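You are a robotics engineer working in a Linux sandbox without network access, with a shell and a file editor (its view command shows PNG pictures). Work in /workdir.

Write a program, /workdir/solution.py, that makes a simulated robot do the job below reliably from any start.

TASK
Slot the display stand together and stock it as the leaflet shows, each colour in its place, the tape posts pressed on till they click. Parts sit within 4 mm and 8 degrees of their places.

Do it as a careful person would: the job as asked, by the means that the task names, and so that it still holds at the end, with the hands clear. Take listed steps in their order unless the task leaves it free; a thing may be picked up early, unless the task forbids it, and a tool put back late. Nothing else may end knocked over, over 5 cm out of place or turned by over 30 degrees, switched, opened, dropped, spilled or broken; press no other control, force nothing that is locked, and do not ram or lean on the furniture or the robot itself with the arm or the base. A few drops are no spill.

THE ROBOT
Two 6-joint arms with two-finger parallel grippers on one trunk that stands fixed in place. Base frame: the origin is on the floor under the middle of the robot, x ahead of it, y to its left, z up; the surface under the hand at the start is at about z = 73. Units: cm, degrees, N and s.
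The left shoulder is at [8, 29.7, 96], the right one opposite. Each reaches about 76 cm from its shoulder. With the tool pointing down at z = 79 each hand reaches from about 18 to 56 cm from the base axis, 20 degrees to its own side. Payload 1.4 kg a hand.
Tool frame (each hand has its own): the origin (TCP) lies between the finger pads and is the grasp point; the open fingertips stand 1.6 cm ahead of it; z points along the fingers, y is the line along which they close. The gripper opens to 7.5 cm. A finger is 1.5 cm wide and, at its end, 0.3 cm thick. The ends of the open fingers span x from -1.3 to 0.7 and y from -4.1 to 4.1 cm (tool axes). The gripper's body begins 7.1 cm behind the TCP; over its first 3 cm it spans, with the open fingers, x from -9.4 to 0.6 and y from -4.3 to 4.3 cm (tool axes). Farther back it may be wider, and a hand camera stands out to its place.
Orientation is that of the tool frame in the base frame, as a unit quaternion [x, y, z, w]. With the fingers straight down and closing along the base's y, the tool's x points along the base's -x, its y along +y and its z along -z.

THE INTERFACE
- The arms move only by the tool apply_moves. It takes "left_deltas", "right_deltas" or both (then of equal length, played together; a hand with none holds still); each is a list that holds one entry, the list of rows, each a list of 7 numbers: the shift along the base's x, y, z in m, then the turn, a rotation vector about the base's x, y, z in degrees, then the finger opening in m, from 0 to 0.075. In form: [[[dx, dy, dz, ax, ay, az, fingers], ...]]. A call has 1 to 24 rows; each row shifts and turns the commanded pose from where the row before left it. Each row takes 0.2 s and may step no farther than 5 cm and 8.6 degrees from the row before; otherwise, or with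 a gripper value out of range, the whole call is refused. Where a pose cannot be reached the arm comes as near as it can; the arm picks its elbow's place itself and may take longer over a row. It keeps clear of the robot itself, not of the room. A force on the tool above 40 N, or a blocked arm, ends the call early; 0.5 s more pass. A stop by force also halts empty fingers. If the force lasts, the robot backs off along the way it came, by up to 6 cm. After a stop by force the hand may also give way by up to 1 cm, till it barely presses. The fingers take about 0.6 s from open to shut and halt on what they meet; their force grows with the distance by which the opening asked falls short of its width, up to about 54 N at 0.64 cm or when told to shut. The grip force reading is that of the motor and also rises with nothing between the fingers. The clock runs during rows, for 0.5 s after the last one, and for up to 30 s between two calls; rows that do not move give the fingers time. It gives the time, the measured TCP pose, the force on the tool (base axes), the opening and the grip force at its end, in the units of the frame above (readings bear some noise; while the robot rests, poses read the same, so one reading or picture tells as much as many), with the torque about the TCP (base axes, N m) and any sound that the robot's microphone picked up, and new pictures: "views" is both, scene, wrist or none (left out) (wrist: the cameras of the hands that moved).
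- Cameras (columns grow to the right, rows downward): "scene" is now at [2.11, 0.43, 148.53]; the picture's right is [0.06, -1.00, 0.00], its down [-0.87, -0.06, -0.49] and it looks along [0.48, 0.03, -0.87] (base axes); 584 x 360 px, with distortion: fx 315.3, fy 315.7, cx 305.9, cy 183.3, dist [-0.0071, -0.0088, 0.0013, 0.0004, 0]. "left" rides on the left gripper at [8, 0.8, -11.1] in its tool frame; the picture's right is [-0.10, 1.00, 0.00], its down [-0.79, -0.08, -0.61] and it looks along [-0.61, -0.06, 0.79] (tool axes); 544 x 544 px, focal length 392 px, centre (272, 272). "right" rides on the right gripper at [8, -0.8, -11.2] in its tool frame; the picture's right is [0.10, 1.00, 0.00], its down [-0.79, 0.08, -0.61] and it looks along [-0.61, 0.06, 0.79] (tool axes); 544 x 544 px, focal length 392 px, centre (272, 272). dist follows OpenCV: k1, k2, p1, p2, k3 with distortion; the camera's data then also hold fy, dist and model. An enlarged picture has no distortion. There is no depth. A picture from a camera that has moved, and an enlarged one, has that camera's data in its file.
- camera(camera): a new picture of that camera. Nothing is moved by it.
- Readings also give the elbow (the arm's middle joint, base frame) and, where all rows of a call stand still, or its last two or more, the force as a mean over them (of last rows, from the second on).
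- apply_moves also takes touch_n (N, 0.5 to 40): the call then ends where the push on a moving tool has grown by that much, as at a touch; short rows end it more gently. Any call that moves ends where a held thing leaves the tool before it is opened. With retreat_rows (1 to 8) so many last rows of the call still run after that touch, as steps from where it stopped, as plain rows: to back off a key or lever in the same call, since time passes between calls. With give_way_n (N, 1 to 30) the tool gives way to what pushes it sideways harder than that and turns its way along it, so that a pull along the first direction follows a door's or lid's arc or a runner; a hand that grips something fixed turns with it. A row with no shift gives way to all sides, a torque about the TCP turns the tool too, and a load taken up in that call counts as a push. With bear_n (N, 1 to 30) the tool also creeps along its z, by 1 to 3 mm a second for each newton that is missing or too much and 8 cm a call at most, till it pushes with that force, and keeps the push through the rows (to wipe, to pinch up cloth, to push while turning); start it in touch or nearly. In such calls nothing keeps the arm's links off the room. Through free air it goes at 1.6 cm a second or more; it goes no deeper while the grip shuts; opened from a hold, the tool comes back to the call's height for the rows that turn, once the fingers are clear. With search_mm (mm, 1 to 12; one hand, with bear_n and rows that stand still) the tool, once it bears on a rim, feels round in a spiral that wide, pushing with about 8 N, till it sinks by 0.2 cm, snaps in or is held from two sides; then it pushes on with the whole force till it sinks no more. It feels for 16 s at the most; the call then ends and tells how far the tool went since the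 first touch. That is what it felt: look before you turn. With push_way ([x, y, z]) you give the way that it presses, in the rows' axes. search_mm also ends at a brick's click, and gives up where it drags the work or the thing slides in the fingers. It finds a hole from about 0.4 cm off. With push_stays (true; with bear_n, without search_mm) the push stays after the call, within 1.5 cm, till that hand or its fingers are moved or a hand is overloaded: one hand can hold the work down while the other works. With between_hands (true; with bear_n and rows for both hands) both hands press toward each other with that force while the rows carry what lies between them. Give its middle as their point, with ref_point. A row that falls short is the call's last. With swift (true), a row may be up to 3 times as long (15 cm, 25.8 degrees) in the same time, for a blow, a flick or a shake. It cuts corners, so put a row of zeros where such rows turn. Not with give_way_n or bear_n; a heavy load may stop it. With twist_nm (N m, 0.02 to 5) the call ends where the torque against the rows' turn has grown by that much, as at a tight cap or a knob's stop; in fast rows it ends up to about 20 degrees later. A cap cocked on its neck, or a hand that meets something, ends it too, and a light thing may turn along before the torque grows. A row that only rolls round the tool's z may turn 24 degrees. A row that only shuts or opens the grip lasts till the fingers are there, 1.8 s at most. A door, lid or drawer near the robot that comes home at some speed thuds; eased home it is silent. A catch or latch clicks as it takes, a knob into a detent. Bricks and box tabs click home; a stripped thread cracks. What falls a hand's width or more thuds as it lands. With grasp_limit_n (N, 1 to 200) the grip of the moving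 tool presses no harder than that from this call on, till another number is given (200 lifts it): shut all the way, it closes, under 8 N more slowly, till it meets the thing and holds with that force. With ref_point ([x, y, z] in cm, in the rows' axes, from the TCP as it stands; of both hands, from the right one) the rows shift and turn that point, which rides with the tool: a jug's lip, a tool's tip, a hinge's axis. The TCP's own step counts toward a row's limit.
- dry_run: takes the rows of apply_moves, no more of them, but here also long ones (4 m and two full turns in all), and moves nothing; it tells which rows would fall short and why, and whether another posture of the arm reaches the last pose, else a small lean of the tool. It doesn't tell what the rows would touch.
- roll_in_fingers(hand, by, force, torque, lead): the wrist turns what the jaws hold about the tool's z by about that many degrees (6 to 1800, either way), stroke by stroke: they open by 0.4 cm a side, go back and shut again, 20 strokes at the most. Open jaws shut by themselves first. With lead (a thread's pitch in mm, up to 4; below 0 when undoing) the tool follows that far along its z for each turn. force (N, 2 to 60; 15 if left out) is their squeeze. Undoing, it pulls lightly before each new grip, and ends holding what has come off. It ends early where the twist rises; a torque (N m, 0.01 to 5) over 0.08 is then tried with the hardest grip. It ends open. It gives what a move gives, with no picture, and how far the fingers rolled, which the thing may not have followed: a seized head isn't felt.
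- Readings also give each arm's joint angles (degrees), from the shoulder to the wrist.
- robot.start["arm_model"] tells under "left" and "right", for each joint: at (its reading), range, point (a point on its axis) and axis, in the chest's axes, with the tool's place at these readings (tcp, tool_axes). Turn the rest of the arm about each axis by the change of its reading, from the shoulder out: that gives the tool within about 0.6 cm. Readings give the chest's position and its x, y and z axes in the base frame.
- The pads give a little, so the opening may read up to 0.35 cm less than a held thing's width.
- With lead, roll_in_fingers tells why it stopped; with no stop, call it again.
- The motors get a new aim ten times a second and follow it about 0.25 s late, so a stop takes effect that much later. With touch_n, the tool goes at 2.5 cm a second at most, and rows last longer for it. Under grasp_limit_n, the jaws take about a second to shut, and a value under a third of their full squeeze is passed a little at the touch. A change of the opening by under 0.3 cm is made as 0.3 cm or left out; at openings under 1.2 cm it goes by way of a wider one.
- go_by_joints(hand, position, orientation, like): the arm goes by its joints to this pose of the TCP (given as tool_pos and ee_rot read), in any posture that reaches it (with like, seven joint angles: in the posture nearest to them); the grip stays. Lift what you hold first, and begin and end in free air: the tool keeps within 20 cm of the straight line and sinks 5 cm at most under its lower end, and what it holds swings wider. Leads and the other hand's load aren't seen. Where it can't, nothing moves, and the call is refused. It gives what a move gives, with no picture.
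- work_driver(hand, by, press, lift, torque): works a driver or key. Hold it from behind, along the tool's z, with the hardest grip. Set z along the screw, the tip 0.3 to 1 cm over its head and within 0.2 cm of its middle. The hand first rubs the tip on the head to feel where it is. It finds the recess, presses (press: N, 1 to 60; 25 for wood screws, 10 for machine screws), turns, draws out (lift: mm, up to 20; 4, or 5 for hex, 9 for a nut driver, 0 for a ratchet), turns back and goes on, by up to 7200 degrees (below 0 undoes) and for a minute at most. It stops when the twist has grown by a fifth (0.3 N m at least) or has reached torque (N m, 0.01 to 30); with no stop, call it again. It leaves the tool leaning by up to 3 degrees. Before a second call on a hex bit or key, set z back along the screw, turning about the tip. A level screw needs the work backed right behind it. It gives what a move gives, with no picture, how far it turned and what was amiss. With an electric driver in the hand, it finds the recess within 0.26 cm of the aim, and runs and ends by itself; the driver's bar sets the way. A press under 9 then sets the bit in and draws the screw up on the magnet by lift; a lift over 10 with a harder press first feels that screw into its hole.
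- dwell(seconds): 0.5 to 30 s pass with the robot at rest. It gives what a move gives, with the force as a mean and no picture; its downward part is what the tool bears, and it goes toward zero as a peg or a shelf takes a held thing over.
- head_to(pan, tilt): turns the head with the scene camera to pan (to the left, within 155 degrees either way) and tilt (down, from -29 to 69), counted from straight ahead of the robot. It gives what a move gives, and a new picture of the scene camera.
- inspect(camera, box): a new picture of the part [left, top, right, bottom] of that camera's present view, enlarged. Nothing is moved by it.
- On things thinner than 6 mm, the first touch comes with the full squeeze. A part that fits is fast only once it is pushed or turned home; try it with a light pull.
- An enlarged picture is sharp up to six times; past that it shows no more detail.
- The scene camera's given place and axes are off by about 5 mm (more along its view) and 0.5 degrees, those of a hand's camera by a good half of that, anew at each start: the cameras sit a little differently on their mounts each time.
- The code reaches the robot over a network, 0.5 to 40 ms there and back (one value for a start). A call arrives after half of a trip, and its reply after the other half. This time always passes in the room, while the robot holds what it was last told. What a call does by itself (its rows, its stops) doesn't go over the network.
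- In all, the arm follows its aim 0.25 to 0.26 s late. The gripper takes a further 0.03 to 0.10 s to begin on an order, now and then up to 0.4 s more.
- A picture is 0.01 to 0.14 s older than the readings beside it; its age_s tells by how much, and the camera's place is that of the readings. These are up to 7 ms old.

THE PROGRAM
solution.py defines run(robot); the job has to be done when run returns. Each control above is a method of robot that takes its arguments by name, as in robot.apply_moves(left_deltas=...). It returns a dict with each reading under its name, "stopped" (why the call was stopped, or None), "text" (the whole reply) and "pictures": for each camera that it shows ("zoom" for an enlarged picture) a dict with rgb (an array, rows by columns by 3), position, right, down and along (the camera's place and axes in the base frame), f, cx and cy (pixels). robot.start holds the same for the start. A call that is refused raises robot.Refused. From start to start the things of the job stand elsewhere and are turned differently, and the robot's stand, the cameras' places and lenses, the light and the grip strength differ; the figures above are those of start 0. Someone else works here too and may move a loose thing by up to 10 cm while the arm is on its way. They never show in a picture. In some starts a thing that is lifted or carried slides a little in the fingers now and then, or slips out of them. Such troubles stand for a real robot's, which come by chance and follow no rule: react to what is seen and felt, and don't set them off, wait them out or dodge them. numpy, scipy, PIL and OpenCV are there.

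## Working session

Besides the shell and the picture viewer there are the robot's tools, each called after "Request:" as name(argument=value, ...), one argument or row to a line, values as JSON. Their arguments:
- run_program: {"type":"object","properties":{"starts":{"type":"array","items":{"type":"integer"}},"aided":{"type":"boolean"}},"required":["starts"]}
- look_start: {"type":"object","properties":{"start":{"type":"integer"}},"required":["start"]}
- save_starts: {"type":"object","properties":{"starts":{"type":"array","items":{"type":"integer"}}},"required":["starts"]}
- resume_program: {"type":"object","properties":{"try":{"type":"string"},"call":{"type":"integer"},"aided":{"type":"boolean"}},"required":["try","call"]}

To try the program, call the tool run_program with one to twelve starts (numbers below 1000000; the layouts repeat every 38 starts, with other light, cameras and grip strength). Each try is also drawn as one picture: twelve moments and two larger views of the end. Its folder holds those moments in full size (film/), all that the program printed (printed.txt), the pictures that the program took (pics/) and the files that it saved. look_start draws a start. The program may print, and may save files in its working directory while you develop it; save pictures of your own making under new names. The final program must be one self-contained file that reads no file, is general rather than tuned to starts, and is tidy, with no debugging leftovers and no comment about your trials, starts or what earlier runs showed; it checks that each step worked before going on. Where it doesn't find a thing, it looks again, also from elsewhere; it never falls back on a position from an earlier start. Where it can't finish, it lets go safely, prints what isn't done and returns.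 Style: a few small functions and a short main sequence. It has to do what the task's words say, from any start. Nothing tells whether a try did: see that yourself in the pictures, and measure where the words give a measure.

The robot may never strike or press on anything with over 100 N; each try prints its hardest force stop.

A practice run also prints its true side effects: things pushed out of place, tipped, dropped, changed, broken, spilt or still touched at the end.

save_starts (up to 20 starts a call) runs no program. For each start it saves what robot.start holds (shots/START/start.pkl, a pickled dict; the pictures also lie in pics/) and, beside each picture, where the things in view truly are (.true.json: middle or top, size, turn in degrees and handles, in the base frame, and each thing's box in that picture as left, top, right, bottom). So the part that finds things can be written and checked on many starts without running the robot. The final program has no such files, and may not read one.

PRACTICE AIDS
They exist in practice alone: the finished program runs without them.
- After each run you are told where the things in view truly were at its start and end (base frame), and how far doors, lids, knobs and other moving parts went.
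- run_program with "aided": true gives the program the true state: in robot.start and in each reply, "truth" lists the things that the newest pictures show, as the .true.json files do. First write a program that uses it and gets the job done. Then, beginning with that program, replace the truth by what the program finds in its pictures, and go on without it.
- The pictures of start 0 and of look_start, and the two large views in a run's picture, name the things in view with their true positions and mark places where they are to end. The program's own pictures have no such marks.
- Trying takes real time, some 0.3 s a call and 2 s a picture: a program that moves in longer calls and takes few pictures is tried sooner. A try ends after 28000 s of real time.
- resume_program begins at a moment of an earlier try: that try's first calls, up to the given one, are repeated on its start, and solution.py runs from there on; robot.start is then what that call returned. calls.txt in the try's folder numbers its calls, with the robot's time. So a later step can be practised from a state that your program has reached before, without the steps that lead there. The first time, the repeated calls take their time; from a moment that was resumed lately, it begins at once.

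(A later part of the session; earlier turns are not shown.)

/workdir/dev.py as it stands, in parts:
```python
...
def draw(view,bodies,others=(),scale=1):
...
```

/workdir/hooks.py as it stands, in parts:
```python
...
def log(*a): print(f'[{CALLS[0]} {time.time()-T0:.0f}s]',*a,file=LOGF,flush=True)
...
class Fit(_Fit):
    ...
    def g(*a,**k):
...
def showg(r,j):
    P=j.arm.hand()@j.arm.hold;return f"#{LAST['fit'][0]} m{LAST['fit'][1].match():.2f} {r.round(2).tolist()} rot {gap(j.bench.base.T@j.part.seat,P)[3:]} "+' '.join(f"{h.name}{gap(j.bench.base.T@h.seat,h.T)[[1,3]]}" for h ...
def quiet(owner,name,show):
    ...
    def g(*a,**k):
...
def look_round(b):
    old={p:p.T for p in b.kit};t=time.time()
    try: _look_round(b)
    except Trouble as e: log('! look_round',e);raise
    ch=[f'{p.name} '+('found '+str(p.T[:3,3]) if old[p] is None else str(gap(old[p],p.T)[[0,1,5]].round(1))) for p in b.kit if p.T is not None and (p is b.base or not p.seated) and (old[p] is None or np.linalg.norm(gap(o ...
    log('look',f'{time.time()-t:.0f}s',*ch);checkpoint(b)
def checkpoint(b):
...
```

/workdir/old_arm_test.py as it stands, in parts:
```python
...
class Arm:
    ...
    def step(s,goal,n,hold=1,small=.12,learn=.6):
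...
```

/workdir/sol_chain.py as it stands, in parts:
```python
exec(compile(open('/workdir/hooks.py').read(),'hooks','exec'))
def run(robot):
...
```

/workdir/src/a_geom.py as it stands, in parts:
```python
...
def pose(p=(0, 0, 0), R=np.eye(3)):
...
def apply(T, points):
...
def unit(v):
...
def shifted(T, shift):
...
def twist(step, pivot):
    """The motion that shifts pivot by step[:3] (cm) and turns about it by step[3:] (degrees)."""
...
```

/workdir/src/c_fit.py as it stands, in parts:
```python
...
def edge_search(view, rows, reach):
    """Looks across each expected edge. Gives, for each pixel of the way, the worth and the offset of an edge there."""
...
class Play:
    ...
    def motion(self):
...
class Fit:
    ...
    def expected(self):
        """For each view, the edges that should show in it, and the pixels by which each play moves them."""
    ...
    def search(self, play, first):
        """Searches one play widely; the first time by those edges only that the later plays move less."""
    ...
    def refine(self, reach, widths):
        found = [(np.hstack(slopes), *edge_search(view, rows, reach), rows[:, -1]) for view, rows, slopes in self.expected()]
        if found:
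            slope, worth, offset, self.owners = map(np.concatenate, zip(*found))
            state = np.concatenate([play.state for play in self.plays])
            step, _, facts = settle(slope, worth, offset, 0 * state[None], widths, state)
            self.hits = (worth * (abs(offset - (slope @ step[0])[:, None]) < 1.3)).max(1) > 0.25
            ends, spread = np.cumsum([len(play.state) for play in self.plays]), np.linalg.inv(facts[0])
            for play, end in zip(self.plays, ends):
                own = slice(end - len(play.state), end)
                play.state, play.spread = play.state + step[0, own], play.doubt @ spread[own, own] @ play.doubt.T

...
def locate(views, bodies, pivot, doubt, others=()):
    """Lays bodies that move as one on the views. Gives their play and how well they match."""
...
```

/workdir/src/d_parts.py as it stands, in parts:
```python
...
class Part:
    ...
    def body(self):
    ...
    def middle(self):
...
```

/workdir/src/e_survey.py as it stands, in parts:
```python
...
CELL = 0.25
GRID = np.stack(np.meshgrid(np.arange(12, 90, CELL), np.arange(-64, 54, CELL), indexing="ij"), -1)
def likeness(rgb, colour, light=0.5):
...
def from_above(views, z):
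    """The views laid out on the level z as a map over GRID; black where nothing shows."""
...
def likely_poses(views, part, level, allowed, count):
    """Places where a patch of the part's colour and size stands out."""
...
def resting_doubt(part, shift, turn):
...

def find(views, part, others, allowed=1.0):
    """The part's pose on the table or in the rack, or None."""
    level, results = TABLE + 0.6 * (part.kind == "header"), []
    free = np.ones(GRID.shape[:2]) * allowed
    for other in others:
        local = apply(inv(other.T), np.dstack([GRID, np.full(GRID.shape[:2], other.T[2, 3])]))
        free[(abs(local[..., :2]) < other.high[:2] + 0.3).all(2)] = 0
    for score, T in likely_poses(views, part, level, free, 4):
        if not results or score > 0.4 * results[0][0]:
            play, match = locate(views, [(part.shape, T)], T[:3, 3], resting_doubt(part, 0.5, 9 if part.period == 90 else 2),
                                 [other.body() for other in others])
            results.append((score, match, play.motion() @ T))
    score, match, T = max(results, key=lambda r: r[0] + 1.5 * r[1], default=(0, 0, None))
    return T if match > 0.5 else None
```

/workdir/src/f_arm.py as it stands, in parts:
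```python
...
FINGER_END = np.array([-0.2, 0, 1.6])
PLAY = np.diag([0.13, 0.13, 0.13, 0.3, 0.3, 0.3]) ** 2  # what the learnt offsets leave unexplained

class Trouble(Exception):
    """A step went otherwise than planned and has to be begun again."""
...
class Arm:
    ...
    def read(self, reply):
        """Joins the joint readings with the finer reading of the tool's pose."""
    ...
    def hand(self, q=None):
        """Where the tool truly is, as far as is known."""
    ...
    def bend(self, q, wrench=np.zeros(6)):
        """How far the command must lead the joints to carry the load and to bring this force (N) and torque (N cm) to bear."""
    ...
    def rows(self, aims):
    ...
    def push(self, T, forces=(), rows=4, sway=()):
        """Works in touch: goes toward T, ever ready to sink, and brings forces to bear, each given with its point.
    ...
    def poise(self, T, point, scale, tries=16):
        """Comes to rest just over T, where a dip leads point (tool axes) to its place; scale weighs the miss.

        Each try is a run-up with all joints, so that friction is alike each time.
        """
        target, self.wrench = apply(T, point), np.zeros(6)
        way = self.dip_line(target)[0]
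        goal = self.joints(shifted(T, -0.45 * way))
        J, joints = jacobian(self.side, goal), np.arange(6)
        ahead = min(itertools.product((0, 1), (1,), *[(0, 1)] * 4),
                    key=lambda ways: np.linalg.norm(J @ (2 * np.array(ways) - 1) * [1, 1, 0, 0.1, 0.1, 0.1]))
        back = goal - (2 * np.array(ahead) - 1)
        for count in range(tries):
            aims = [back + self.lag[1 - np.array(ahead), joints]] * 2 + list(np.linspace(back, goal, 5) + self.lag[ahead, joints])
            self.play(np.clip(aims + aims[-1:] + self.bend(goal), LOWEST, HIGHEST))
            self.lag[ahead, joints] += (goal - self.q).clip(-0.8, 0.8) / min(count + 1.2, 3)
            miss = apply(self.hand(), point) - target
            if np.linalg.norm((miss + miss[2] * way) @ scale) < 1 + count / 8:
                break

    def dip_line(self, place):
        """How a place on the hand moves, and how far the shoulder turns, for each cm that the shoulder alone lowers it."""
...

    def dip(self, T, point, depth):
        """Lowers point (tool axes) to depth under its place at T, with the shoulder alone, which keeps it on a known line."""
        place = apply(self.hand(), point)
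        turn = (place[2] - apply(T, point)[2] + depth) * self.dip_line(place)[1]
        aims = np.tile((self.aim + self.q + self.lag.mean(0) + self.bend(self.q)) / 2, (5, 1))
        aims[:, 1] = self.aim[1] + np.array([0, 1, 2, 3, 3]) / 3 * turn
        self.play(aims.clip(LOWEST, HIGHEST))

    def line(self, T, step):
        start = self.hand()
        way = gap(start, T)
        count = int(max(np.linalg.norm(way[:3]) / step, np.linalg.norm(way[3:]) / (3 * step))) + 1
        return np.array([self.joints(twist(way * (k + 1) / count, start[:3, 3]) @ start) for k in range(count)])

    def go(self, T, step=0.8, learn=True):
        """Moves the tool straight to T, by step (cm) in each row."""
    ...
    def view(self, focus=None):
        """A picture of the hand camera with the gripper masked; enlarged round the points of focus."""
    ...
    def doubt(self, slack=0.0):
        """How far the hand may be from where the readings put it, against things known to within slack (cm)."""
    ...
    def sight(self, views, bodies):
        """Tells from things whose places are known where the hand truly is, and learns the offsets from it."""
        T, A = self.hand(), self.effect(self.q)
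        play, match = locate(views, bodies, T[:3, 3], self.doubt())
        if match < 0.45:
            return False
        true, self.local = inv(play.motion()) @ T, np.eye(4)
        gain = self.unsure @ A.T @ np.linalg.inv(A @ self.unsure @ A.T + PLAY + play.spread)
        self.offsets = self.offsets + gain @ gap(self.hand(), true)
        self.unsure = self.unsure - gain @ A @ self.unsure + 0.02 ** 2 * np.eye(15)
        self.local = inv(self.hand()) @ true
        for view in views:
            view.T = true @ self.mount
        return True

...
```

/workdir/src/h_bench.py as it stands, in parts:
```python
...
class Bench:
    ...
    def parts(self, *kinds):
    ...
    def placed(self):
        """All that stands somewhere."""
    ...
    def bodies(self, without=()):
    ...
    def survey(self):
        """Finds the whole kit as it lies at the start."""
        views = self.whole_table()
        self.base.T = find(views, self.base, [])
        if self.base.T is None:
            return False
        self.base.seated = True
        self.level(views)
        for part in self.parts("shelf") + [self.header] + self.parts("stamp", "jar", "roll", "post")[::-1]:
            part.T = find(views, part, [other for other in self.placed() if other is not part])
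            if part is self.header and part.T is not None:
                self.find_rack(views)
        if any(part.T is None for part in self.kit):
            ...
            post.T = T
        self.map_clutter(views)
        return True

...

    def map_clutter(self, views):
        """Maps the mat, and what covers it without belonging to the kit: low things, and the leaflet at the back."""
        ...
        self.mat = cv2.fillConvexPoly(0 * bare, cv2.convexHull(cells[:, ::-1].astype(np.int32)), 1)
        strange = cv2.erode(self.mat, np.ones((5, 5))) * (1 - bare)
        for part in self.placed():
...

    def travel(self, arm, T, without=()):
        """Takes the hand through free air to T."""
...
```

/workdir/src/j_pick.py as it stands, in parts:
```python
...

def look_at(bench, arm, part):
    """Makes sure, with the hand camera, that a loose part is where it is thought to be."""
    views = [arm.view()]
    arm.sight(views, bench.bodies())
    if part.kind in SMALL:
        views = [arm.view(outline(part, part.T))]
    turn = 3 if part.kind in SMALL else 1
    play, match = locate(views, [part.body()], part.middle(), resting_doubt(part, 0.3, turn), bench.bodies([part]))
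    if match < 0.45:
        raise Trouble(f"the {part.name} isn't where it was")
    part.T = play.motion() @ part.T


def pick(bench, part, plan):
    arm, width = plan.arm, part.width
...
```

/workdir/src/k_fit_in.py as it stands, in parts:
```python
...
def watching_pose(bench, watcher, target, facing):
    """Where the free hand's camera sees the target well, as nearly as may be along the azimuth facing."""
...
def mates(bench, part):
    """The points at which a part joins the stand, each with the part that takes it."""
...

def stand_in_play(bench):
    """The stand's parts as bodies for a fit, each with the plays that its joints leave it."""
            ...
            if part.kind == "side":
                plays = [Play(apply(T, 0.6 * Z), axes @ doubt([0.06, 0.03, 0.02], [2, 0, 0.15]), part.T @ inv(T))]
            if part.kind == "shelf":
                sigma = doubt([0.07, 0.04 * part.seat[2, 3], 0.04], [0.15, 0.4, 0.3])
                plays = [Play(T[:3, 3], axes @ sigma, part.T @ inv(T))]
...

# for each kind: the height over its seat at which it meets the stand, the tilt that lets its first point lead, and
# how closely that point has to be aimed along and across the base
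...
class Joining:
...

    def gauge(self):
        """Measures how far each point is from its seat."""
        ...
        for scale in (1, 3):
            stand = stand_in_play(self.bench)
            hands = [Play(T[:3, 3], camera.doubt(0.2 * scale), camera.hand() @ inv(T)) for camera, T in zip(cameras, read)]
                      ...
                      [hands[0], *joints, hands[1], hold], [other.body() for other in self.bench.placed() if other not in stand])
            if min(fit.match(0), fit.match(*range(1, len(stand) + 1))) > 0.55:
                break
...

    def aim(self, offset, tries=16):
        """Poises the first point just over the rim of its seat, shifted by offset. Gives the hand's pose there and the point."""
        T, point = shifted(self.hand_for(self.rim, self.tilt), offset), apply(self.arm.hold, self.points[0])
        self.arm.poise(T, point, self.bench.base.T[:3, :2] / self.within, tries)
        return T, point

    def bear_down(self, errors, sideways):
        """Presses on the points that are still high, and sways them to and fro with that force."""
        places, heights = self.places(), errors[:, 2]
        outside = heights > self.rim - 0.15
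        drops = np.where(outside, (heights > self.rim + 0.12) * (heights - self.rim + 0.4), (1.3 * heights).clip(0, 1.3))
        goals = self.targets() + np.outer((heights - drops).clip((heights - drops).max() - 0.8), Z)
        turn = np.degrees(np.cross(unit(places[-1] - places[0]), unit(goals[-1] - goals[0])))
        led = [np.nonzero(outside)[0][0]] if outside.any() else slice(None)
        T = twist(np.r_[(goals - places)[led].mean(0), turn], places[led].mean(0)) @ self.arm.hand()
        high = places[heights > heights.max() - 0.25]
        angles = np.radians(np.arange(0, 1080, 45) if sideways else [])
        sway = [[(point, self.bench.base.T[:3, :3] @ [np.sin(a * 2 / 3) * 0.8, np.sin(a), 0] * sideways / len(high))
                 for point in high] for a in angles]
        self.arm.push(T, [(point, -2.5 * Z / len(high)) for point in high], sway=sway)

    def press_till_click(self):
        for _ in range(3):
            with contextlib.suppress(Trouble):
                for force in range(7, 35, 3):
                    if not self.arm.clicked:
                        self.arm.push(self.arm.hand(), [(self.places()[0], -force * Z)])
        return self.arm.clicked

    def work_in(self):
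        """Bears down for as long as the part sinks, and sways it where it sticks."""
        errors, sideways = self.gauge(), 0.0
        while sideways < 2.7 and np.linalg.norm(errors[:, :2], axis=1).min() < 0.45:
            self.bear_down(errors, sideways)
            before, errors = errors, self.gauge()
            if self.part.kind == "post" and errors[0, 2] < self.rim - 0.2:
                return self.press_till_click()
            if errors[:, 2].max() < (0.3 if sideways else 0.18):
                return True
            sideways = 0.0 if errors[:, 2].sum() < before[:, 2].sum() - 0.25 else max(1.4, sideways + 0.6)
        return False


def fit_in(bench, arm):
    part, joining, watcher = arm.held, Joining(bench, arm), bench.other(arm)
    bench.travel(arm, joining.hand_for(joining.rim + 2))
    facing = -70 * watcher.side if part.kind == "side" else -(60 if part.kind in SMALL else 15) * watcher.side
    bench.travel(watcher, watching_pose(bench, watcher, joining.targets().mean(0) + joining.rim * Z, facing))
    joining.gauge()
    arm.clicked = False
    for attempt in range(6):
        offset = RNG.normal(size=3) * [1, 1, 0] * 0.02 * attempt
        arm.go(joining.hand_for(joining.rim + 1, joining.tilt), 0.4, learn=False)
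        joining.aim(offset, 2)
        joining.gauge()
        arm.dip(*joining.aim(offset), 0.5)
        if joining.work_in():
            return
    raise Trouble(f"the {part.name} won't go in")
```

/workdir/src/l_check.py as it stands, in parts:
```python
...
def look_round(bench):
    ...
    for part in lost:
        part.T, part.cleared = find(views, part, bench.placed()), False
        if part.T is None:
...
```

```bash
cd /workdir && python3 - <<'E'
def sub(f,*pairs):
    s=open(f).read()
    for a,b in zip(pairs[::2],pairs[1::2]):
        assert a in s,(f,a[:60])
        s=s.replace(a,b)
    open(f,'w').write(s)
open('ed.py','w').write('''def sub(f,*pairs):
    f='/workdir/'+f;s=open(f).read()
    for a,b in zip(pairs[::2],pairs[1::2]):
        assert a in s,(f,a[:70])
        s=s.replace(a,b)
    open(f,'w').write(s)
def between(f,a,b,new):
    f='/workdir/'+f;s=open(f).read();i=s.index(a);j=s.index(b,i+1) if b else len(s);open(f,'w').write(s[:i]+new+s[j:])
''')
from ed import *
sub('src/c_fit.py','''        found = [(np.hstack(slopes), *edge_search(view, rows, reach), rows[:, -1]) for view, rows, slopes in self.expected()]
        if found:
            slope, worth, offset, self.owners = map(np.concatenate, zip(*found))''','''        found = [(np.hstack(slopes), *edge_search(view, rows, reach), rows[:, -1],
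                  view.f / np.linalg.norm(rows[:, :3] - view.T[:3, 3], axis=1)) for view, rows, slopes in self.expected()]
        if found:
            slope, worth, offset, self.owners, scale = map(np.concatenate, zip(*found))''',
'''            self.hits = (worth * (abs(offset - (slope @ step[0])[:, None]) < 1.3)).max(1) > 0.25''',
'''            near = abs(offset - (slope @ step[0])[:, None]) < (0.06 * scale).clip(1.3)[:, None]
            self.hits = (worth * near).max(1) > 0.25''')
sub('src/f_arm.py','''        play, match = locate(views, bodies, T[:3, 3], self.doubt())
        if match < 0.45:
            return False
''','''        play, match = locate(views, bodies, T[:3, 3], self.doubt())
        if match < 0.7:
            play, match = max((play, match), locate(views, bodies, T[:3, 3], self.doubt(0.6)), key=lambda found: found[1])
        if match < 0.45:
            return False
''','''np.linalg.norm(J @ (2 * np.array(ways) - 1) * [1, 1, 0, 0.1, 0.1, 0.1]))''',
'''np.linalg.norm((J @ (2 * np.array(ways) - 1) - RUN_UP) * [1, 1, 0.5, 0.1, 0.1, 0.1]))''',
'''PLAY = np.diag''','''RUN_UP = np.array([0.3, 0, -0.8, 0, 0, 0])  # the best way to come to rest: from above and from the front
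PLAY = np.diag''')
between('src/f_arm.py','    def dip(self','    def line(','''    def dip(self, T, point, depth):
        """Lowers point (tool axes) to depth under its place at T, with the shoulder alone, which keeps it on a known line."""
        aims = np.tile((self.aim + self.q + self.lag.mean(0) + self.bend(self.q)) / 2, (5, 1))
        for count in range(3):
            place = apply(self.hand(), point)
            height = place[2] - apply(T, point)[2]
            if height > 0.08 or not count:
                aims[:, 1] = self.aim[1] + np.array([0, 1, 2, 3, 3]) / 3 * (height + depth) * self.dip_line(place)[1]
                self.play(aims.clip(LOWEST, HIGHEST))

''')
between('src/j_pick.py','def look_at(','def pick(','''def look_at(bench, arm, part):
    """Makes sure, with the hand camera, that a loose part is where it is thought to be."""
    views = [arm.view()]
    slack = 1 if arm.sight(views, bench.bodies()) else 2.5
    sigma = doubt(np.array([0.3, 0.3, 0.06]) * slack, [0, 0, (3 if part.kind in SMALL else 1) * bool(part.period)])
    play, match = locate(views, [part.body()], part.middle(), sigma, bench.bodies([part]))
    if match < 0.45:
        raise Trouble(f"the {part.name} isn't where it was")
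    part.T = play.motion() @ part.T


''')
between('src/e_survey.py','def find(',None,'''def find(views, part, others, mat):
    """The part's pose on the mat or in the rack, or None."""
    level, free, results = TABLE + 0.6 * (part.kind == "header"), mat.astype(float), []
    for other in others:
        local = apply(inv(other.T), np.dstack([GRID, np.full(GRID.shape[:2], other.T[2, 3])]))
        free[(abs(local[..., :2]) < other.high[:2] + 0.3).all(2)] = 0
    for score, T in likely_poses(views, part, level, free, 4):
        for turned in (T @ pose(R=rot(Z, yaw)) for yaw in ((0, 15, 30, 45, 60, 75) if part.period == 90 else (0,))):
            if not results or score > 0.4 * results[0][0]:
                play, match = locate(views, [(part.shape, turned)], T[:3, 3],
                                     resting_doubt(part, 0.5, 6 if part.period == 90 else 2), [other.body() for other in others])
                results.append((score, match, play.motion() @ turned))
    score, match, T = max(results, key=lambda r: r[0] + 1.5 * r[1], default=(0, 0, None))
    return T if match > 0.5 else None


def bare_mat(views):
    """Maps over GRID of where the bare mat shows, and of the whole mat."""
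    bare = (likeness(from_above(views, TABLE), MAT, light=1.2) > 0.5).astype(np.uint8)
    labels, sizes = cv2.connectedComponentsWithStats(cv2.morphologyEx(bare, cv2.MORPH_OPEN, np.ones((5, 5))))[1:3]
    cells = np.argwhere(np.isin(labels, 1 + np.nonzero(sizes[1:, -1] > 40 / CELL ** 2)[0]))
    return bare, cv2.fillConvexPoly(0 * bare, cv2.convexHull(cells[:, ::-1].astype(np.int32)), 1)
''')
sub('src/h_bench.py','''        self.base.T = find(views, self.base, [])
''','''        for part in self.kit + [self.rack]:
            part.T = None
        self.base.T = find(views, self.base, [], bare_mat(views)[1])
''','''        self.level(views)
''','''        self.level(views)
        bare, self.mat = bare_mat(views)
''','''find(views, part, [other for other in self.placed() if other is not part])''','''find(views, part, self.placed(), self.mat)''',
'self.map_clutter(views)','self.map_clutter(bare)')
between('src/h_bench.py','    def map_clutter','        strange = cv2.erode','''    def map_clutter(self, bare):
        """Maps what covers the mat without belonging to the kit: low things, and the leaflet at the back."""
''')
sub('src/l_check.py','find(views, part, bench.placed())','find(views, part, bench.placed(), bench.mat)')

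sub('src/k_fit_in.py','def stand_in_play(bench):','def stand_in_play(bench, scale=1):',
'axes @ doubt([0.06, 0.03, 0.02], [2, 0, 0.15]), part.T','axes @ doubt([0.06, 0.03, 0.07 * scale], [2, 0.5 * scale, 0.15]), part.T',
'sigma = doubt([0.07, 0.04 * part.seat[2, 3], 0.04], [0.15, 0.4, 0.3])','sigma = doubt([0.05 + 0.008 * scale * part.seat[2, 3], 0.04 * part.seat[2, 3], 0.07 * scale], [0.3, 0.5 * scale, 0.3])',
'stand = stand_in_play(self.bench)','stand = stand_in_play(self.bench, scale)',
'if min(fit.match(0), fit.match(*range(1, len(stand) + 1))) > 0.55:','if min(fit.match(0) + 0.1, fit.match(*range(1, len(stand) + 1))) > 0.6:')
between('src/k_fit_in.py','# for each kind','    def gauge(','''# for each kind: the heights over its seat at which it meets the stand, the tilt that lets its first point lead, how far
# behind its seat it is best set down, and how closely the first point has to be aimed along and across the base
JOINTS = {"side": ((1.26,), 2.5, 0, (0.1, 0.02)), "shelf": ((1.0,), 1.2, -0.12, (0.07, 0.02)),
          "header": ((3.8, 2.0), 0.8, 0.3, (0.1, 0.03)), "post": ((1.0,), 0, 0, (0.03, 0.03)),
          "roll": ((2.8,), 0, 0, (0.03, 0.03)), "jar": ((0.6,), 0, 0, (0.04, 0.04)), "stamp": ((0.6,), 0, 0, (0.035, 0.035))}


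class Joining:
    """Works the held part into its seat, by what the two hand cameras show."""

    def __init__(self, bench, arm):
        self.bench, self.arm, self.part = bench, arm, arm.held
        self.points, self.hosts = zip(*mates(bench, self.part)[::-arm.side if self.part.kind != "side" else 1])
        self.rims, self.tilt, self.behind, self.within = JOINTS[self.part.kind]
        self.axes = bench.base.T[:3, :3]

    def targets(self):
        return np.array([apply(host.T @ inv(host.seat) @ self.part.seat, p) for p, host in zip(self.points, self.hosts)])

    def places(self):
        return apply(self.arm.hand() @ self.arm.hold, self.points)

    def hand_for(self, over):
        """The hand's pose with the first point that far over the rim; a shelf keeps off the steps behind it."""
        T, targets = self.bench.base.T @ self.part.seat, self.targets()
        T = shifted(T, targets[0] - apply(T, self.points[0]))
        shift = self.axes @ [self.behind - 0.35 * over * (self.part.kind == "shelf"), 0, self.rims[0] + over]
        return twist(np.r_[shift, self.tilt * unit(np.cross(targets[-1] - targets[0], Z))], targets[0]) @ T @ inv(self.arm.hold)

''')
between('src/k_fit_in.py','    def aim(','    def press_till_click','''    def aim(self, offset, tries=16):
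        """Poises the first point just over the rim of its seat, shifted by offset."""
        self.arm.poise(shifted(self.hand_for(0), offset), apply(self.arm.hold, self.points[0]), self.axes[:, :2] / self.within, tries)

    def dip(self):
        """Dips past one rim after the other, as long as nothing holds the part up."""
        for rim in self.rims:
            self.arm.dip(self.hand_for(rim - self.rims[0]), apply(self.arm.hold, self.points[0]), 0.5 + 0.3 * (rim > self.rims[-1]))
            if (self.places() - self.targets())[:, 2].max() > rim - 0.25:
                break

    def bear_down(self, errors, sideways):
        """Presses on the points that are still high, and sways them with that force, more toward their seats than away."""
        places, heights = self.places(), errors[:, 2]
        rims = np.array([max([rim for rim in self.rims if rim < height + 0.15], default=0) for height in heights])
        free = (rims > 0) & (heights > rims + 0.12)
        levels = np.where(rims > 0, np.where(free, rims - 0.4, heights), heights - (1.3 * heights).clip(0, 1.3))
        goals = self.targets() if rims.any() else apply(self.bench.base.T @ self.part.seat, self.points)
        goals = goals + np.outer(levels.clip(levels.max() - 0.8), Z) + np.outer(free, self.behind * self.axes[:, 0])
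        turn = np.degrees(np.cross(unit(places[-1] - places[0]), unit(goals[-1] - goals[0])))
        led = [rims.argmax()] if rims.any() else slice(None)
        T = twist(np.r_[(goals - places)[led].mean(0), turn], places[led].mean(0)) @ self.arm.hand()
        high = heights > heights.max() - 0.25
        toward = (errors[high].mean(0) * [-5, -5, 0]).clip(-0.5, 0.5)
        ways = [self.axes @ [0.8 * np.sin(a * 2 / 3), np.sin(a), 0] + toward for a in np.radians(np.arange(0, 1080, 45))]
        sway = [[(point, way * sideways / high.sum()) for point in places[high]] for way in ways if sideways]
        press = 1.0 if not sideways and (free.all() or self.part.kind == "header") else 2.5
        self.arm.push(T, [(point, -press * Z / high.sum()) for point in places[high]], sway=sway)

''')
between('src/k_fit_in.py','    def work_in(',None,'''    def work_in(self):
        """Bears down for as long as the part sinks, and sways it where it sticks."""
        errors, sideways = self.gauge(), 0.0
        while sideways < 2.7 and np.linalg.norm(errors[:, :2], axis=1).min() < 0.45 + 2 * abs(self.behind):
            self.bear_down(errors, sideways)
            before, errors = errors, self.gauge()
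            if self.part.kind == "post" and errors[0, 2] < self.rims[0] - 0.2:
                return self.press_till_click()
            if errors[:, 2].max() < (0.3 if sideways else 0.18) and abs(errors[:, :2]).max() < 0.3:
                return True
            sideways = 0.0 if errors[:, 2].sum() < before[:, 2].sum() - 0.25 else max(1.4, sideways + 0.6)
        return False


def fit_in(bench, arm):
    part, joining, watcher = arm.held, Joining(bench, arm), bench.other(arm)
    bench.travel(arm, joining.hand_for(2))
    facing = -70 * watcher.side if part.kind == "side" else -(60 if part.kind in SMALL else 15) * watcher.side
    bench.travel(watcher, watching_pose(bench, watcher, joining.targets().mean(0) + joining.rims[0] * Z, facing))
    joining.gauge()
    arm.clicked = False
    for attempt in range(6):
        offset = RNG.normal(size=3) * [1, 1, 0] * 0.02 * attempt
        arm.go(joining.hand_for(1), 0.4, learn=False)
        joining.aim(offset, 2)
        joining.gauge()
        joining.aim(offset)
        joining.dip()
        if joining.work_in():
            return
    raise Trouble(f"the {part.name} won't go in")
''')
sub('hooks.py',"gap(j.bench.base.T@h.seat,h.T)[[1,3]]}","gap(j.bench.base.T@h.seat,h.T)[[2,3,4]].round(1)}",
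"log('look',f'{time.time()-t:.0f}s',*ch)","ch+=[f'OFF {p.name} {g.round(1)}' for p in b.parts('side','shelf') if p.seated for g in [gap(b.base.T@p.seat,p.T)] if abs(g*[1,.7,1,.07,.2,.2]).max()>.2];log('look',f'{time.time()-t:.0f}s',*ch)")
E
cat > st.py <<'E'
import sys,re,glob
# per-run digest: for each mount the calls, dips(aims/2), bear_downs; troubles
for d in sorted(glob.glob(f'/workdir/runs/{sys.argv[1]}_start*')):
    L=open(d+'/log.txt').read().split('\n');out=[];cur=None;na=0
    for l in L:
        m=re.match(r'\[(\d+) (\d+)s\] (.*)',l)
        if not m: continue
        c,t,x=int(m[1]),m[2],m[3]
        if x.startswith('> mount'):
            n=''.join(w[:2] for w in x.split()[2:]);cur=[n,c,0,0];out.append(cur)
        elif x.startswith('> set_aside'): na+=1
        elif x.startswith('> draw_base'): out.append(f'aside{na} draw@{c}')
        elif x.startswith('< aim') and cur: cur[2]+=.5
        elif x.startswith('< bear') and cur: cur[3]+=1
        elif x.startswith(('STOP','! mount','! set','! draw','! look','! rescue')) or 'thud' in x: out.append(f'\n   {c} '+re.sub(r'Trouble |; the commanded.*|apply_moves ','',x)[:110]+'\n  ')
        elif x.startswith('look') and ('OFF' in x or 'found' in x or re.search(r'\[ ?-?[1-9]',x)): out.append(f'\n   {c} '+re.sub(r'\s+',' ',x)[:200]+'\n  ')
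    print(d.split('_')[-1],f'{c} calls {t}s:',' '.join(o if isinstance(o,str) else (f'{o[0]}@{o[1]}:{o[2]:.0f}/{o[3]}' if o[2]>1 or o[3]>3 else o[0][:4]) for o in out).replace('\n   \n','\n'))
E
python3 st.py 038 | cut -c1-400 | grep -v '^  '
```

```text
start14 21 calls 31s: 
start29 1274 calls 1047s: 
start3 1768 calls 1577s: aside5 draw@166 risi lesi whsh@278:2/12 pish yesh lepo mipo ripo tero piro puro 
start5 1217 calls 987s: aside11 draw@291 aside11 draw@314 aside11 draw@335 aside11 draw@356 risi lesi whsh pish yesh lepo mipo ripo tero piro puro reja@860:1/4 goja grja blja orst blst test he@1164:1/4
```

Request:
run_program(
  starts=[3,14,21,32],
)

```text
start 3: the program crashed; ended at 763 s after 404 calls; force stops 0; side effects: fs shelf0 is still touched; picture: runs/039_start3/film.png
truly, at the start (base frame, cm): stand base middle [51.5, 9.5, 73.9], turned -90.0 degrees; stepped side middle [61.0, 37.7, 83.5], turned -73.0 degrees; stepped side middle [62.5, 33.0, 83.5], turned -73.0 degrees; header sign middle [63.4, 28.0, 76.4], turned 17.0 degrees; stand shelf middle [50.3, -15.7, 73.5], turned 1.0 degrees; stand shelf middle [51.2, -24.0, 73.5], turned 0.0 degrees; stand shelf middle [48.5, -7.1, 74.0], turned -1.0 degrees; washi tape roll middle [32.9, 10.9, 73.7], turned -102.0 degrees; flower stamp middle [44.2, 25.0, 74.2], turned -15.0 degrees; washi tape roll middle [29.1, -29.1, 73.7], turned -43.0 degrees; flower stamp middle [35.7, 28.9, 74.2], turned 163.0 degrees; washi tape roll middle [27.9, -1.4, 73.7], turned -119.0 degrees; flower stamp middle [46.5, 32.5, 74.2], turned -148.0 degrees; glitter jar middle [36.6, 23.4, 74.9], turned 114.0 degrees; glitter jar middle [47.7, 38.5, 74.9], turned 96.0 degrees; glitter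 jar middle [31.3, 23.3, 74.9], turned 73.0 degrees
truly, at the end (base frame, cm): stand base middle [38.0, 9.4, 73.9], turned -92.0 degrees; stepped side middle [39.0, 18.9, 83.5], turned -92.0 degrees; stepped side middle [38.2, -0.1, 83.5], turned -92.0 degrees; header sign middle [63.4, 28.0, 76.4], turned 17.0 degrees; stand shelf middle [31.8, 9.6, 80.7], turned 88.0 degrees; stand shelf middle [51.2, -24.0, 73.5], turned 0.0 degrees; stand shelf middle [48.5, -7.1, 74.0], turned -1.0 degrees; washi tape roll middle [33.4, 41.9, 73.7], turned 103.0 degrees; flower stamp middle [39.6, 33.3, 74.2], turned -4.0 degrees; washi tape roll middle [29.1, -29.1, 73.7], turned -43.0 degrees; flower stamp middle [35.7, 28.9, 74.2], turned 163.0 degrees; washi tape roll middle [28.6, -22.1, 73.7], turned -63.0 degrees; flower stamp middle [46.5, 32.5, 74.2], turned -148.0 degrees; glitter jar middle [38.8, 40.0, 74.9], turned -71.0 degrees; glitter jar middle [47.7, 38.5, 74.9], turned 96.0 degrees; glitter jar middle [35.2, 36.2, 74.9], turned 113.0 degrees
Traceback (most recent call last):
  File "solution.py", line 9, in run
    if not part.seated: persist(b,mount,part)
                        ~~~~~~~^^^^^^^^^^^^^^
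  File "/workdir/src/m_main.py", line 19, in persist
    step(bench, *args)
    ~~~~^^^^^^^^^^^^^^
  File "hooks", line 38, in g
  File "/workdir/src/m_main.py", line 48, in mount
    fit_in(bench, arm)
    ~~~~~~^^^^^^^^^^^^
  File "hooks", line 38, in g
  File "/workdir/src/k_fit_in.py", line 159, in fit_in
    joining.gauge()
    ~~~~~~~~~~~~~^^
  File "hooks", line 54, in g
  File "/workdir/src/k_fit_in.py", line 95, in gauge
    raise Trouble(f"can't see the {part.name} over the stand")
<run_path>.Trouble: can't see the white shelf over the stand

start 14: the program ran to its end; ended at 2379 s after 1369 calls; force stops 0; side effects: none; picture: runs/039_start14/film.png
truly, at the start (base frame, cm): stand base middle [59.7, -3.7, 73.9], turned -84.0 degrees; stepped side middle [68.9, 25.4, 83.5], turned -91.0 degrees; stepped side middle [68.8, 20.4, 83.5], turned -91.0 degrees; header sign middle [68.1, 15.4, 76.4], turned -1.0 degrees; stand shelf middle [61.0, -32.1, 73.5], turned 1.0 degrees; stand shelf middle [57.9, -42.8, 73.5], turned 6.0 degrees; stand shelf middle [59.8, -23.4, 74.0], turned 3.0 degrees; washi tape roll middle [43.3, -27.1, 73.7], turned -63.0 degrees; flower stamp middle [51.3, 13.2, 74.2], turned -102.0 degrees; washi tape roll middle [41.2, -42.4, 73.7], turned 17.0 degrees; flower stamp middle [54.7, 21.4, 74.2], turned -103.0 degrees; washi tape roll middle [38.0, -12.6, 73.7], turned 105.0 degrees; flower stamp middle [48.3, 21.4, 74.2], turned 165.0 degrees; glitter jar middle [40.6, 26.3, 74.9], turned -70.0 degrees; glitter jar middle [38.6, -3.8, 74.9], turned -30.0 degrees; glitter jar middle [37.1, 19.8, 74.9], turned 67.0 degrees
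truly, at the end (base frame, cm): stand base middle [49.2, -2.8, 73.9], turned -86.0 degrees; stepped side middle [49.2, 6.7, 83.5], turned -86.0 degrees; stepped side middle [50.5, -12.2, 83.5], turned -86.0 degrees; header sign middle [57.7, -2.2, 92.5], turned -86.0 degrees; stand shelf middle [43.3, -3.2, 78.0], turned 94.0 degrees; stand shelf middle [48.6, -2.9, 81.5], turned 94.0 degrees; stand shelf middle [53.8, -2.5, 85.5], turned 94.0 degrees; washi tape roll middle [53.4, 3.0, 86.2], turned -74.0 degrees; flower stamp middle [42.9, 2.4, 79.1], turned -86.0 degrees; washi tape roll middle [53.8, -2.6, 86.2], turned 53.0 degrees; flower stamp middle [43.3, -3.2, 79.1], turned -86.0 degrees; washi tape roll middle [54.2, -8.1, 86.2], turned 139.0 degrees; flower stamp middle [43.7, -8.8, 79.1], turned -177.0 degrees; glitter jar middle [48.2, 3.7, 83.3], turned -6.0 degrees; glitter jar middle [48.4, -0.7, 83.3], turned -84.0 degrees; glitter jar middle [48.8, -5.1, 83.3], turned -170.0 degrees

start 21: the program crashed; ended at 450 s after 235 calls; force stops 0; side effects: fs side0 is still touched; picture: runs/039_start21/film.png
truly, at the start (base frame, cm): stand base middle [44.0, 3.2, 73.9], turned -89.0 degrees; stepped side middle [44.1, 35.9, 83.5], turned -87.0 degrees; stepped side middle [44.4, 30.9, 83.5], turned -87.0 degrees; header sign middle [44.1, 25.9, 76.4], turned 3.0 degrees; stand shelf middle [43.5, -20.5, 73.5], turned -1.0 degrees; stand shelf middle [46.2, -29.0, 73.5], turned 0.0 degrees; stand shelf middle [46.2, -13.0, 74.0], turned 0.0 degrees; washi tape roll middle [30.6, -32.9, 73.7], turned 178.0 degrees; flower stamp middle [25.6, 21.2, 74.2], turned -51.0 degrees; washi tape roll middle [25.2, -21.2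, 73.7], turned -166.0 degrees; flower stamp middle [31.0, 36.8, 74.2], turned -75.0 degrees; washi tape roll middle [26.6, 4.4, 73.7], turned 125.0 degrees; flower stamp middle [24.5, 31.2, 74.2], turned -172.0 degrees; glitter jar middle [59.2, 12.3, 74.9], turned 173.0 degrees; glitter jar middle [36.6, 19.4, 74.9], turned 166.0 degrees; glitter jar middle [23.2, 39.0, 74.9], turned 132.0 degrees
truly, at the end (base frame, cm): stand base middle [42.5, 4.4, 73.9], turned -80.0 degrees; stepped side middle [43.8, 13.7, 88.6], turned -79.0 degrees; stepped side middle [44.8, -4.9, 83.5], turned -80.0 degrees; header sign middle [44.1, 25.9, 76.4], turned 3.0 degrees; stand shelf middle [43.5, -20.5, 73.5], turned -1.0 degrees; stand shelf middle [46.2, -29.0, 73.5], turned 0.0 degrees; stand shelf middle [46.2, -13.0, 74.0], turned 0.0 degrees; washi tape roll middle [30.6, -32.9, 73.7], turned 178.0 degrees; flower stamp middle [25.6, 21.2, 74.2], turned -51.0 degrees; washi tape roll middle [25.2, -21.2, 73.7], turned -166.0 degrees; flower stamp middle [31.0, 36.8, 74.2], turned -75.0 degrees; washi tape roll middle [26.6, 4.4, 73.7], turned 125.0 degrees; flower stamp middle [24.5, 31.2, 74.2], turned -172.0 degrees; glitter jar middle [59.2, 12.3, 74.9], turned 173.0 degrees; glitter jar middle [28.5, 26.8, 74.9], turned 177.0 degrees; glitter jar middle [23.2, 39.0, 74.9], turned 132.0 degrees
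Traceback (most recent call last):
  File "solution.py", line 9, in run
    if not part.seated: persist(b,mount,part)
                        ~~~~~~~^^^^^^^^^^^^^^
  File "/workdir/src/m_main.py", line 19, in persist
    step(bench, *args)
    ~~~~^^^^^^^^^^^^^^
  File "hooks", line 38, in g
  File "/workdir/src/m_main.py", line 48, in mount
    fit_in(bench, arm)
    ~~~~~~^^^^^^^^^^^^
  File "hooks", line 38, in g
  File "/workdir/src/k_fit_in.py", line 159, in fit_in
    joining.gauge()
    ~~~~~~~~~~~~~^^
  File "hooks", line 54, in g
  File "/workdir/src/k_fit_in.py", line 95, in gauge
    raise Trouble(f"can't see the {part.name} over the stand")
<run_path>.Trouble: can't see the left side over the stand

start 32: the program crashed; ended at 1095 s after 590 calls; force stops 0; side effects: fs side1 is still touched; picture: runs/039_start32/film.png
truly, at the start (base frame, cm): stand base middle [56.5, -5.5, 73.9], turned -90.0 degrees; stepped side middle [58.0, 23.2, 83.5], turned -70.0 degrees; stepped side middle [59.8, 18.5, 83.5], turned -70.0 degrees; header sign middle [61.0, 13.6, 76.4], turned 20.0 degrees; stand shelf middle [56.2, -31.0, 73.5], turned 0.0 degrees; stand shelf middle [55.9, -40.9, 73.5], turned -11.0 degrees; stand shelf middle [56.0, -22.6, 74.0], turned -2.0 degrees; washi tape roll middle [40.3, -20.6, 73.7], turned -77.0 degrees; flower stamp middle [32.5, 6.4, 74.2], turned -111.0 degrees; washi tape roll middle [38.6, -44.3, 73.7], turned 69.0 degrees; flower stamp middle [37.8, 19.7, 74.2], turned -109.0 degrees; washi tape roll middle [37.2, -13.0, 73.7], turned -61.0 degrees; flower stamp middle [42.8, 25.2, 74.2], turned -16.0 degrees; glitter jar middle [38.7, 11.7, 74.9], turned -158.0 degrees; glitter jar middle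 [40.7, 5.7, 74.9], turned -73.0 degrees; glitter jar middle [36.6, -6.5, 74.9], turned -138.0 degrees
truly, at the end (base frame, cm): stand base middle [43.4, -7.2, 73.9], turned -95.0 degrees; stepped side middle [58.0, 23.2, 83.5], turned -70.0 degrees; stepped side middle [42.5, -16.6, 91.0], turned -104.0 degrees; header sign middle [61.0, 13.6, 76.4], turned 20.0 degrees; stand shelf middle [56.2, -31.0, 73.5], turned 0.0 degrees; stand shelf middle [55.9, -40.9, 73.5], turned -11.0 degrees; stand shelf middle [56.0, -22.6, 74.0], turned -2.0 degrees; washi tape roll middle [39.9, -27.1, 73.7], turned -92.0 degrees; washi tape roll middle [38.6, -44.3, 73.7], turned 69.0 degrees; washi tape roll middle [33.6, -40.0, 73.7], turned 89.0 degrees; glitter jar middle [38.7, 11.7, 74.9], turned -158.0 degrees; glitter jar middle [32.6, -45.9, 74.9], turned 161.0 degrees; tape post middle [35.7, -31.1, 74.4], turned 24.0 degrees; tape post middle [39.3, -37.6, 74.4], turned 14.0 degrees; carousel duck middle [45.1, -51.0, 78.5], turned -180.0 degrees; roof piece middle [37.1, -52.0, 74.7], turned 180.0 degrees
Traceback (most recent call last):
  File "solution.py", line 9, in run
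    if not part.seated: persist(b,mount,part)
                        ~~~~~~~^^^^^^^^^^^^^^
  File "/workdir/src/m_main.py", line 19, in persist
    step(bench, *args)
    ~~~~^^^^^^^^^^^^^^
  File "hooks", line 38, in g
  File "/workdir/src/m_main.py", line 48, in mount
    fit_in(bench, arm)
    ~~~~~~^^^^^^^^^^^^
  File "hooks", line 38, in g
  File "/workdir/src/k_fit_in.py", line 159, in fit_in
    joining.gauge()
    ~~~~~~~~~~~~~^^
  File "hooks", line 54, in g
  File "/workdir/src/k_fit_in.py", line 95, in gauge
    raise Trouble(f"can't see the {part.name} over the stand")
<run_path>.Trouble: can't see the right side over the stand
```

```bash
cd /workdir; ls; wc -l src/*.py
```

```text
__pycache__
bak
build.py
dev.py
ed.py
fake.py
hooks.py
kin.py
kin0.py
lg.sh
mont.py
o1.txt
o2.txt
old_arm_test.py
pics
plot.py
pr.py
runs
shots
sol_chain.py
sol_fit1.py
solution.py
src
st.py
start0
summ.py
t1.py
t10.py
t11.py
t12.py
t13.py
t14.py
t15.py
t16.py
t17.py
t18.py
t19.py
t2.py
t20.py
t21.py
t22.py
t23.py
t24.py
t25.py
t26.py
t27.py
t28.py
t29.py
t3.py
t4.py
t5.py
t6.py
t7.py
t8.py
t9.py
util.py
   65 src/a_geom.py
  283 src/c_fit.py
   55 src/d_kin.py
  105 src/d_parts.py
   82 src/e_survey.py
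  260 src/f_arm.py
  103 src/g_room.py
  139 src/h_bench.py
  138 src/i_plan.py
   99 src/j_pick.py
  170 src/k_fit_in.py
   42 src/l_check.py
   67 src/m_main.py
 1608 total
```

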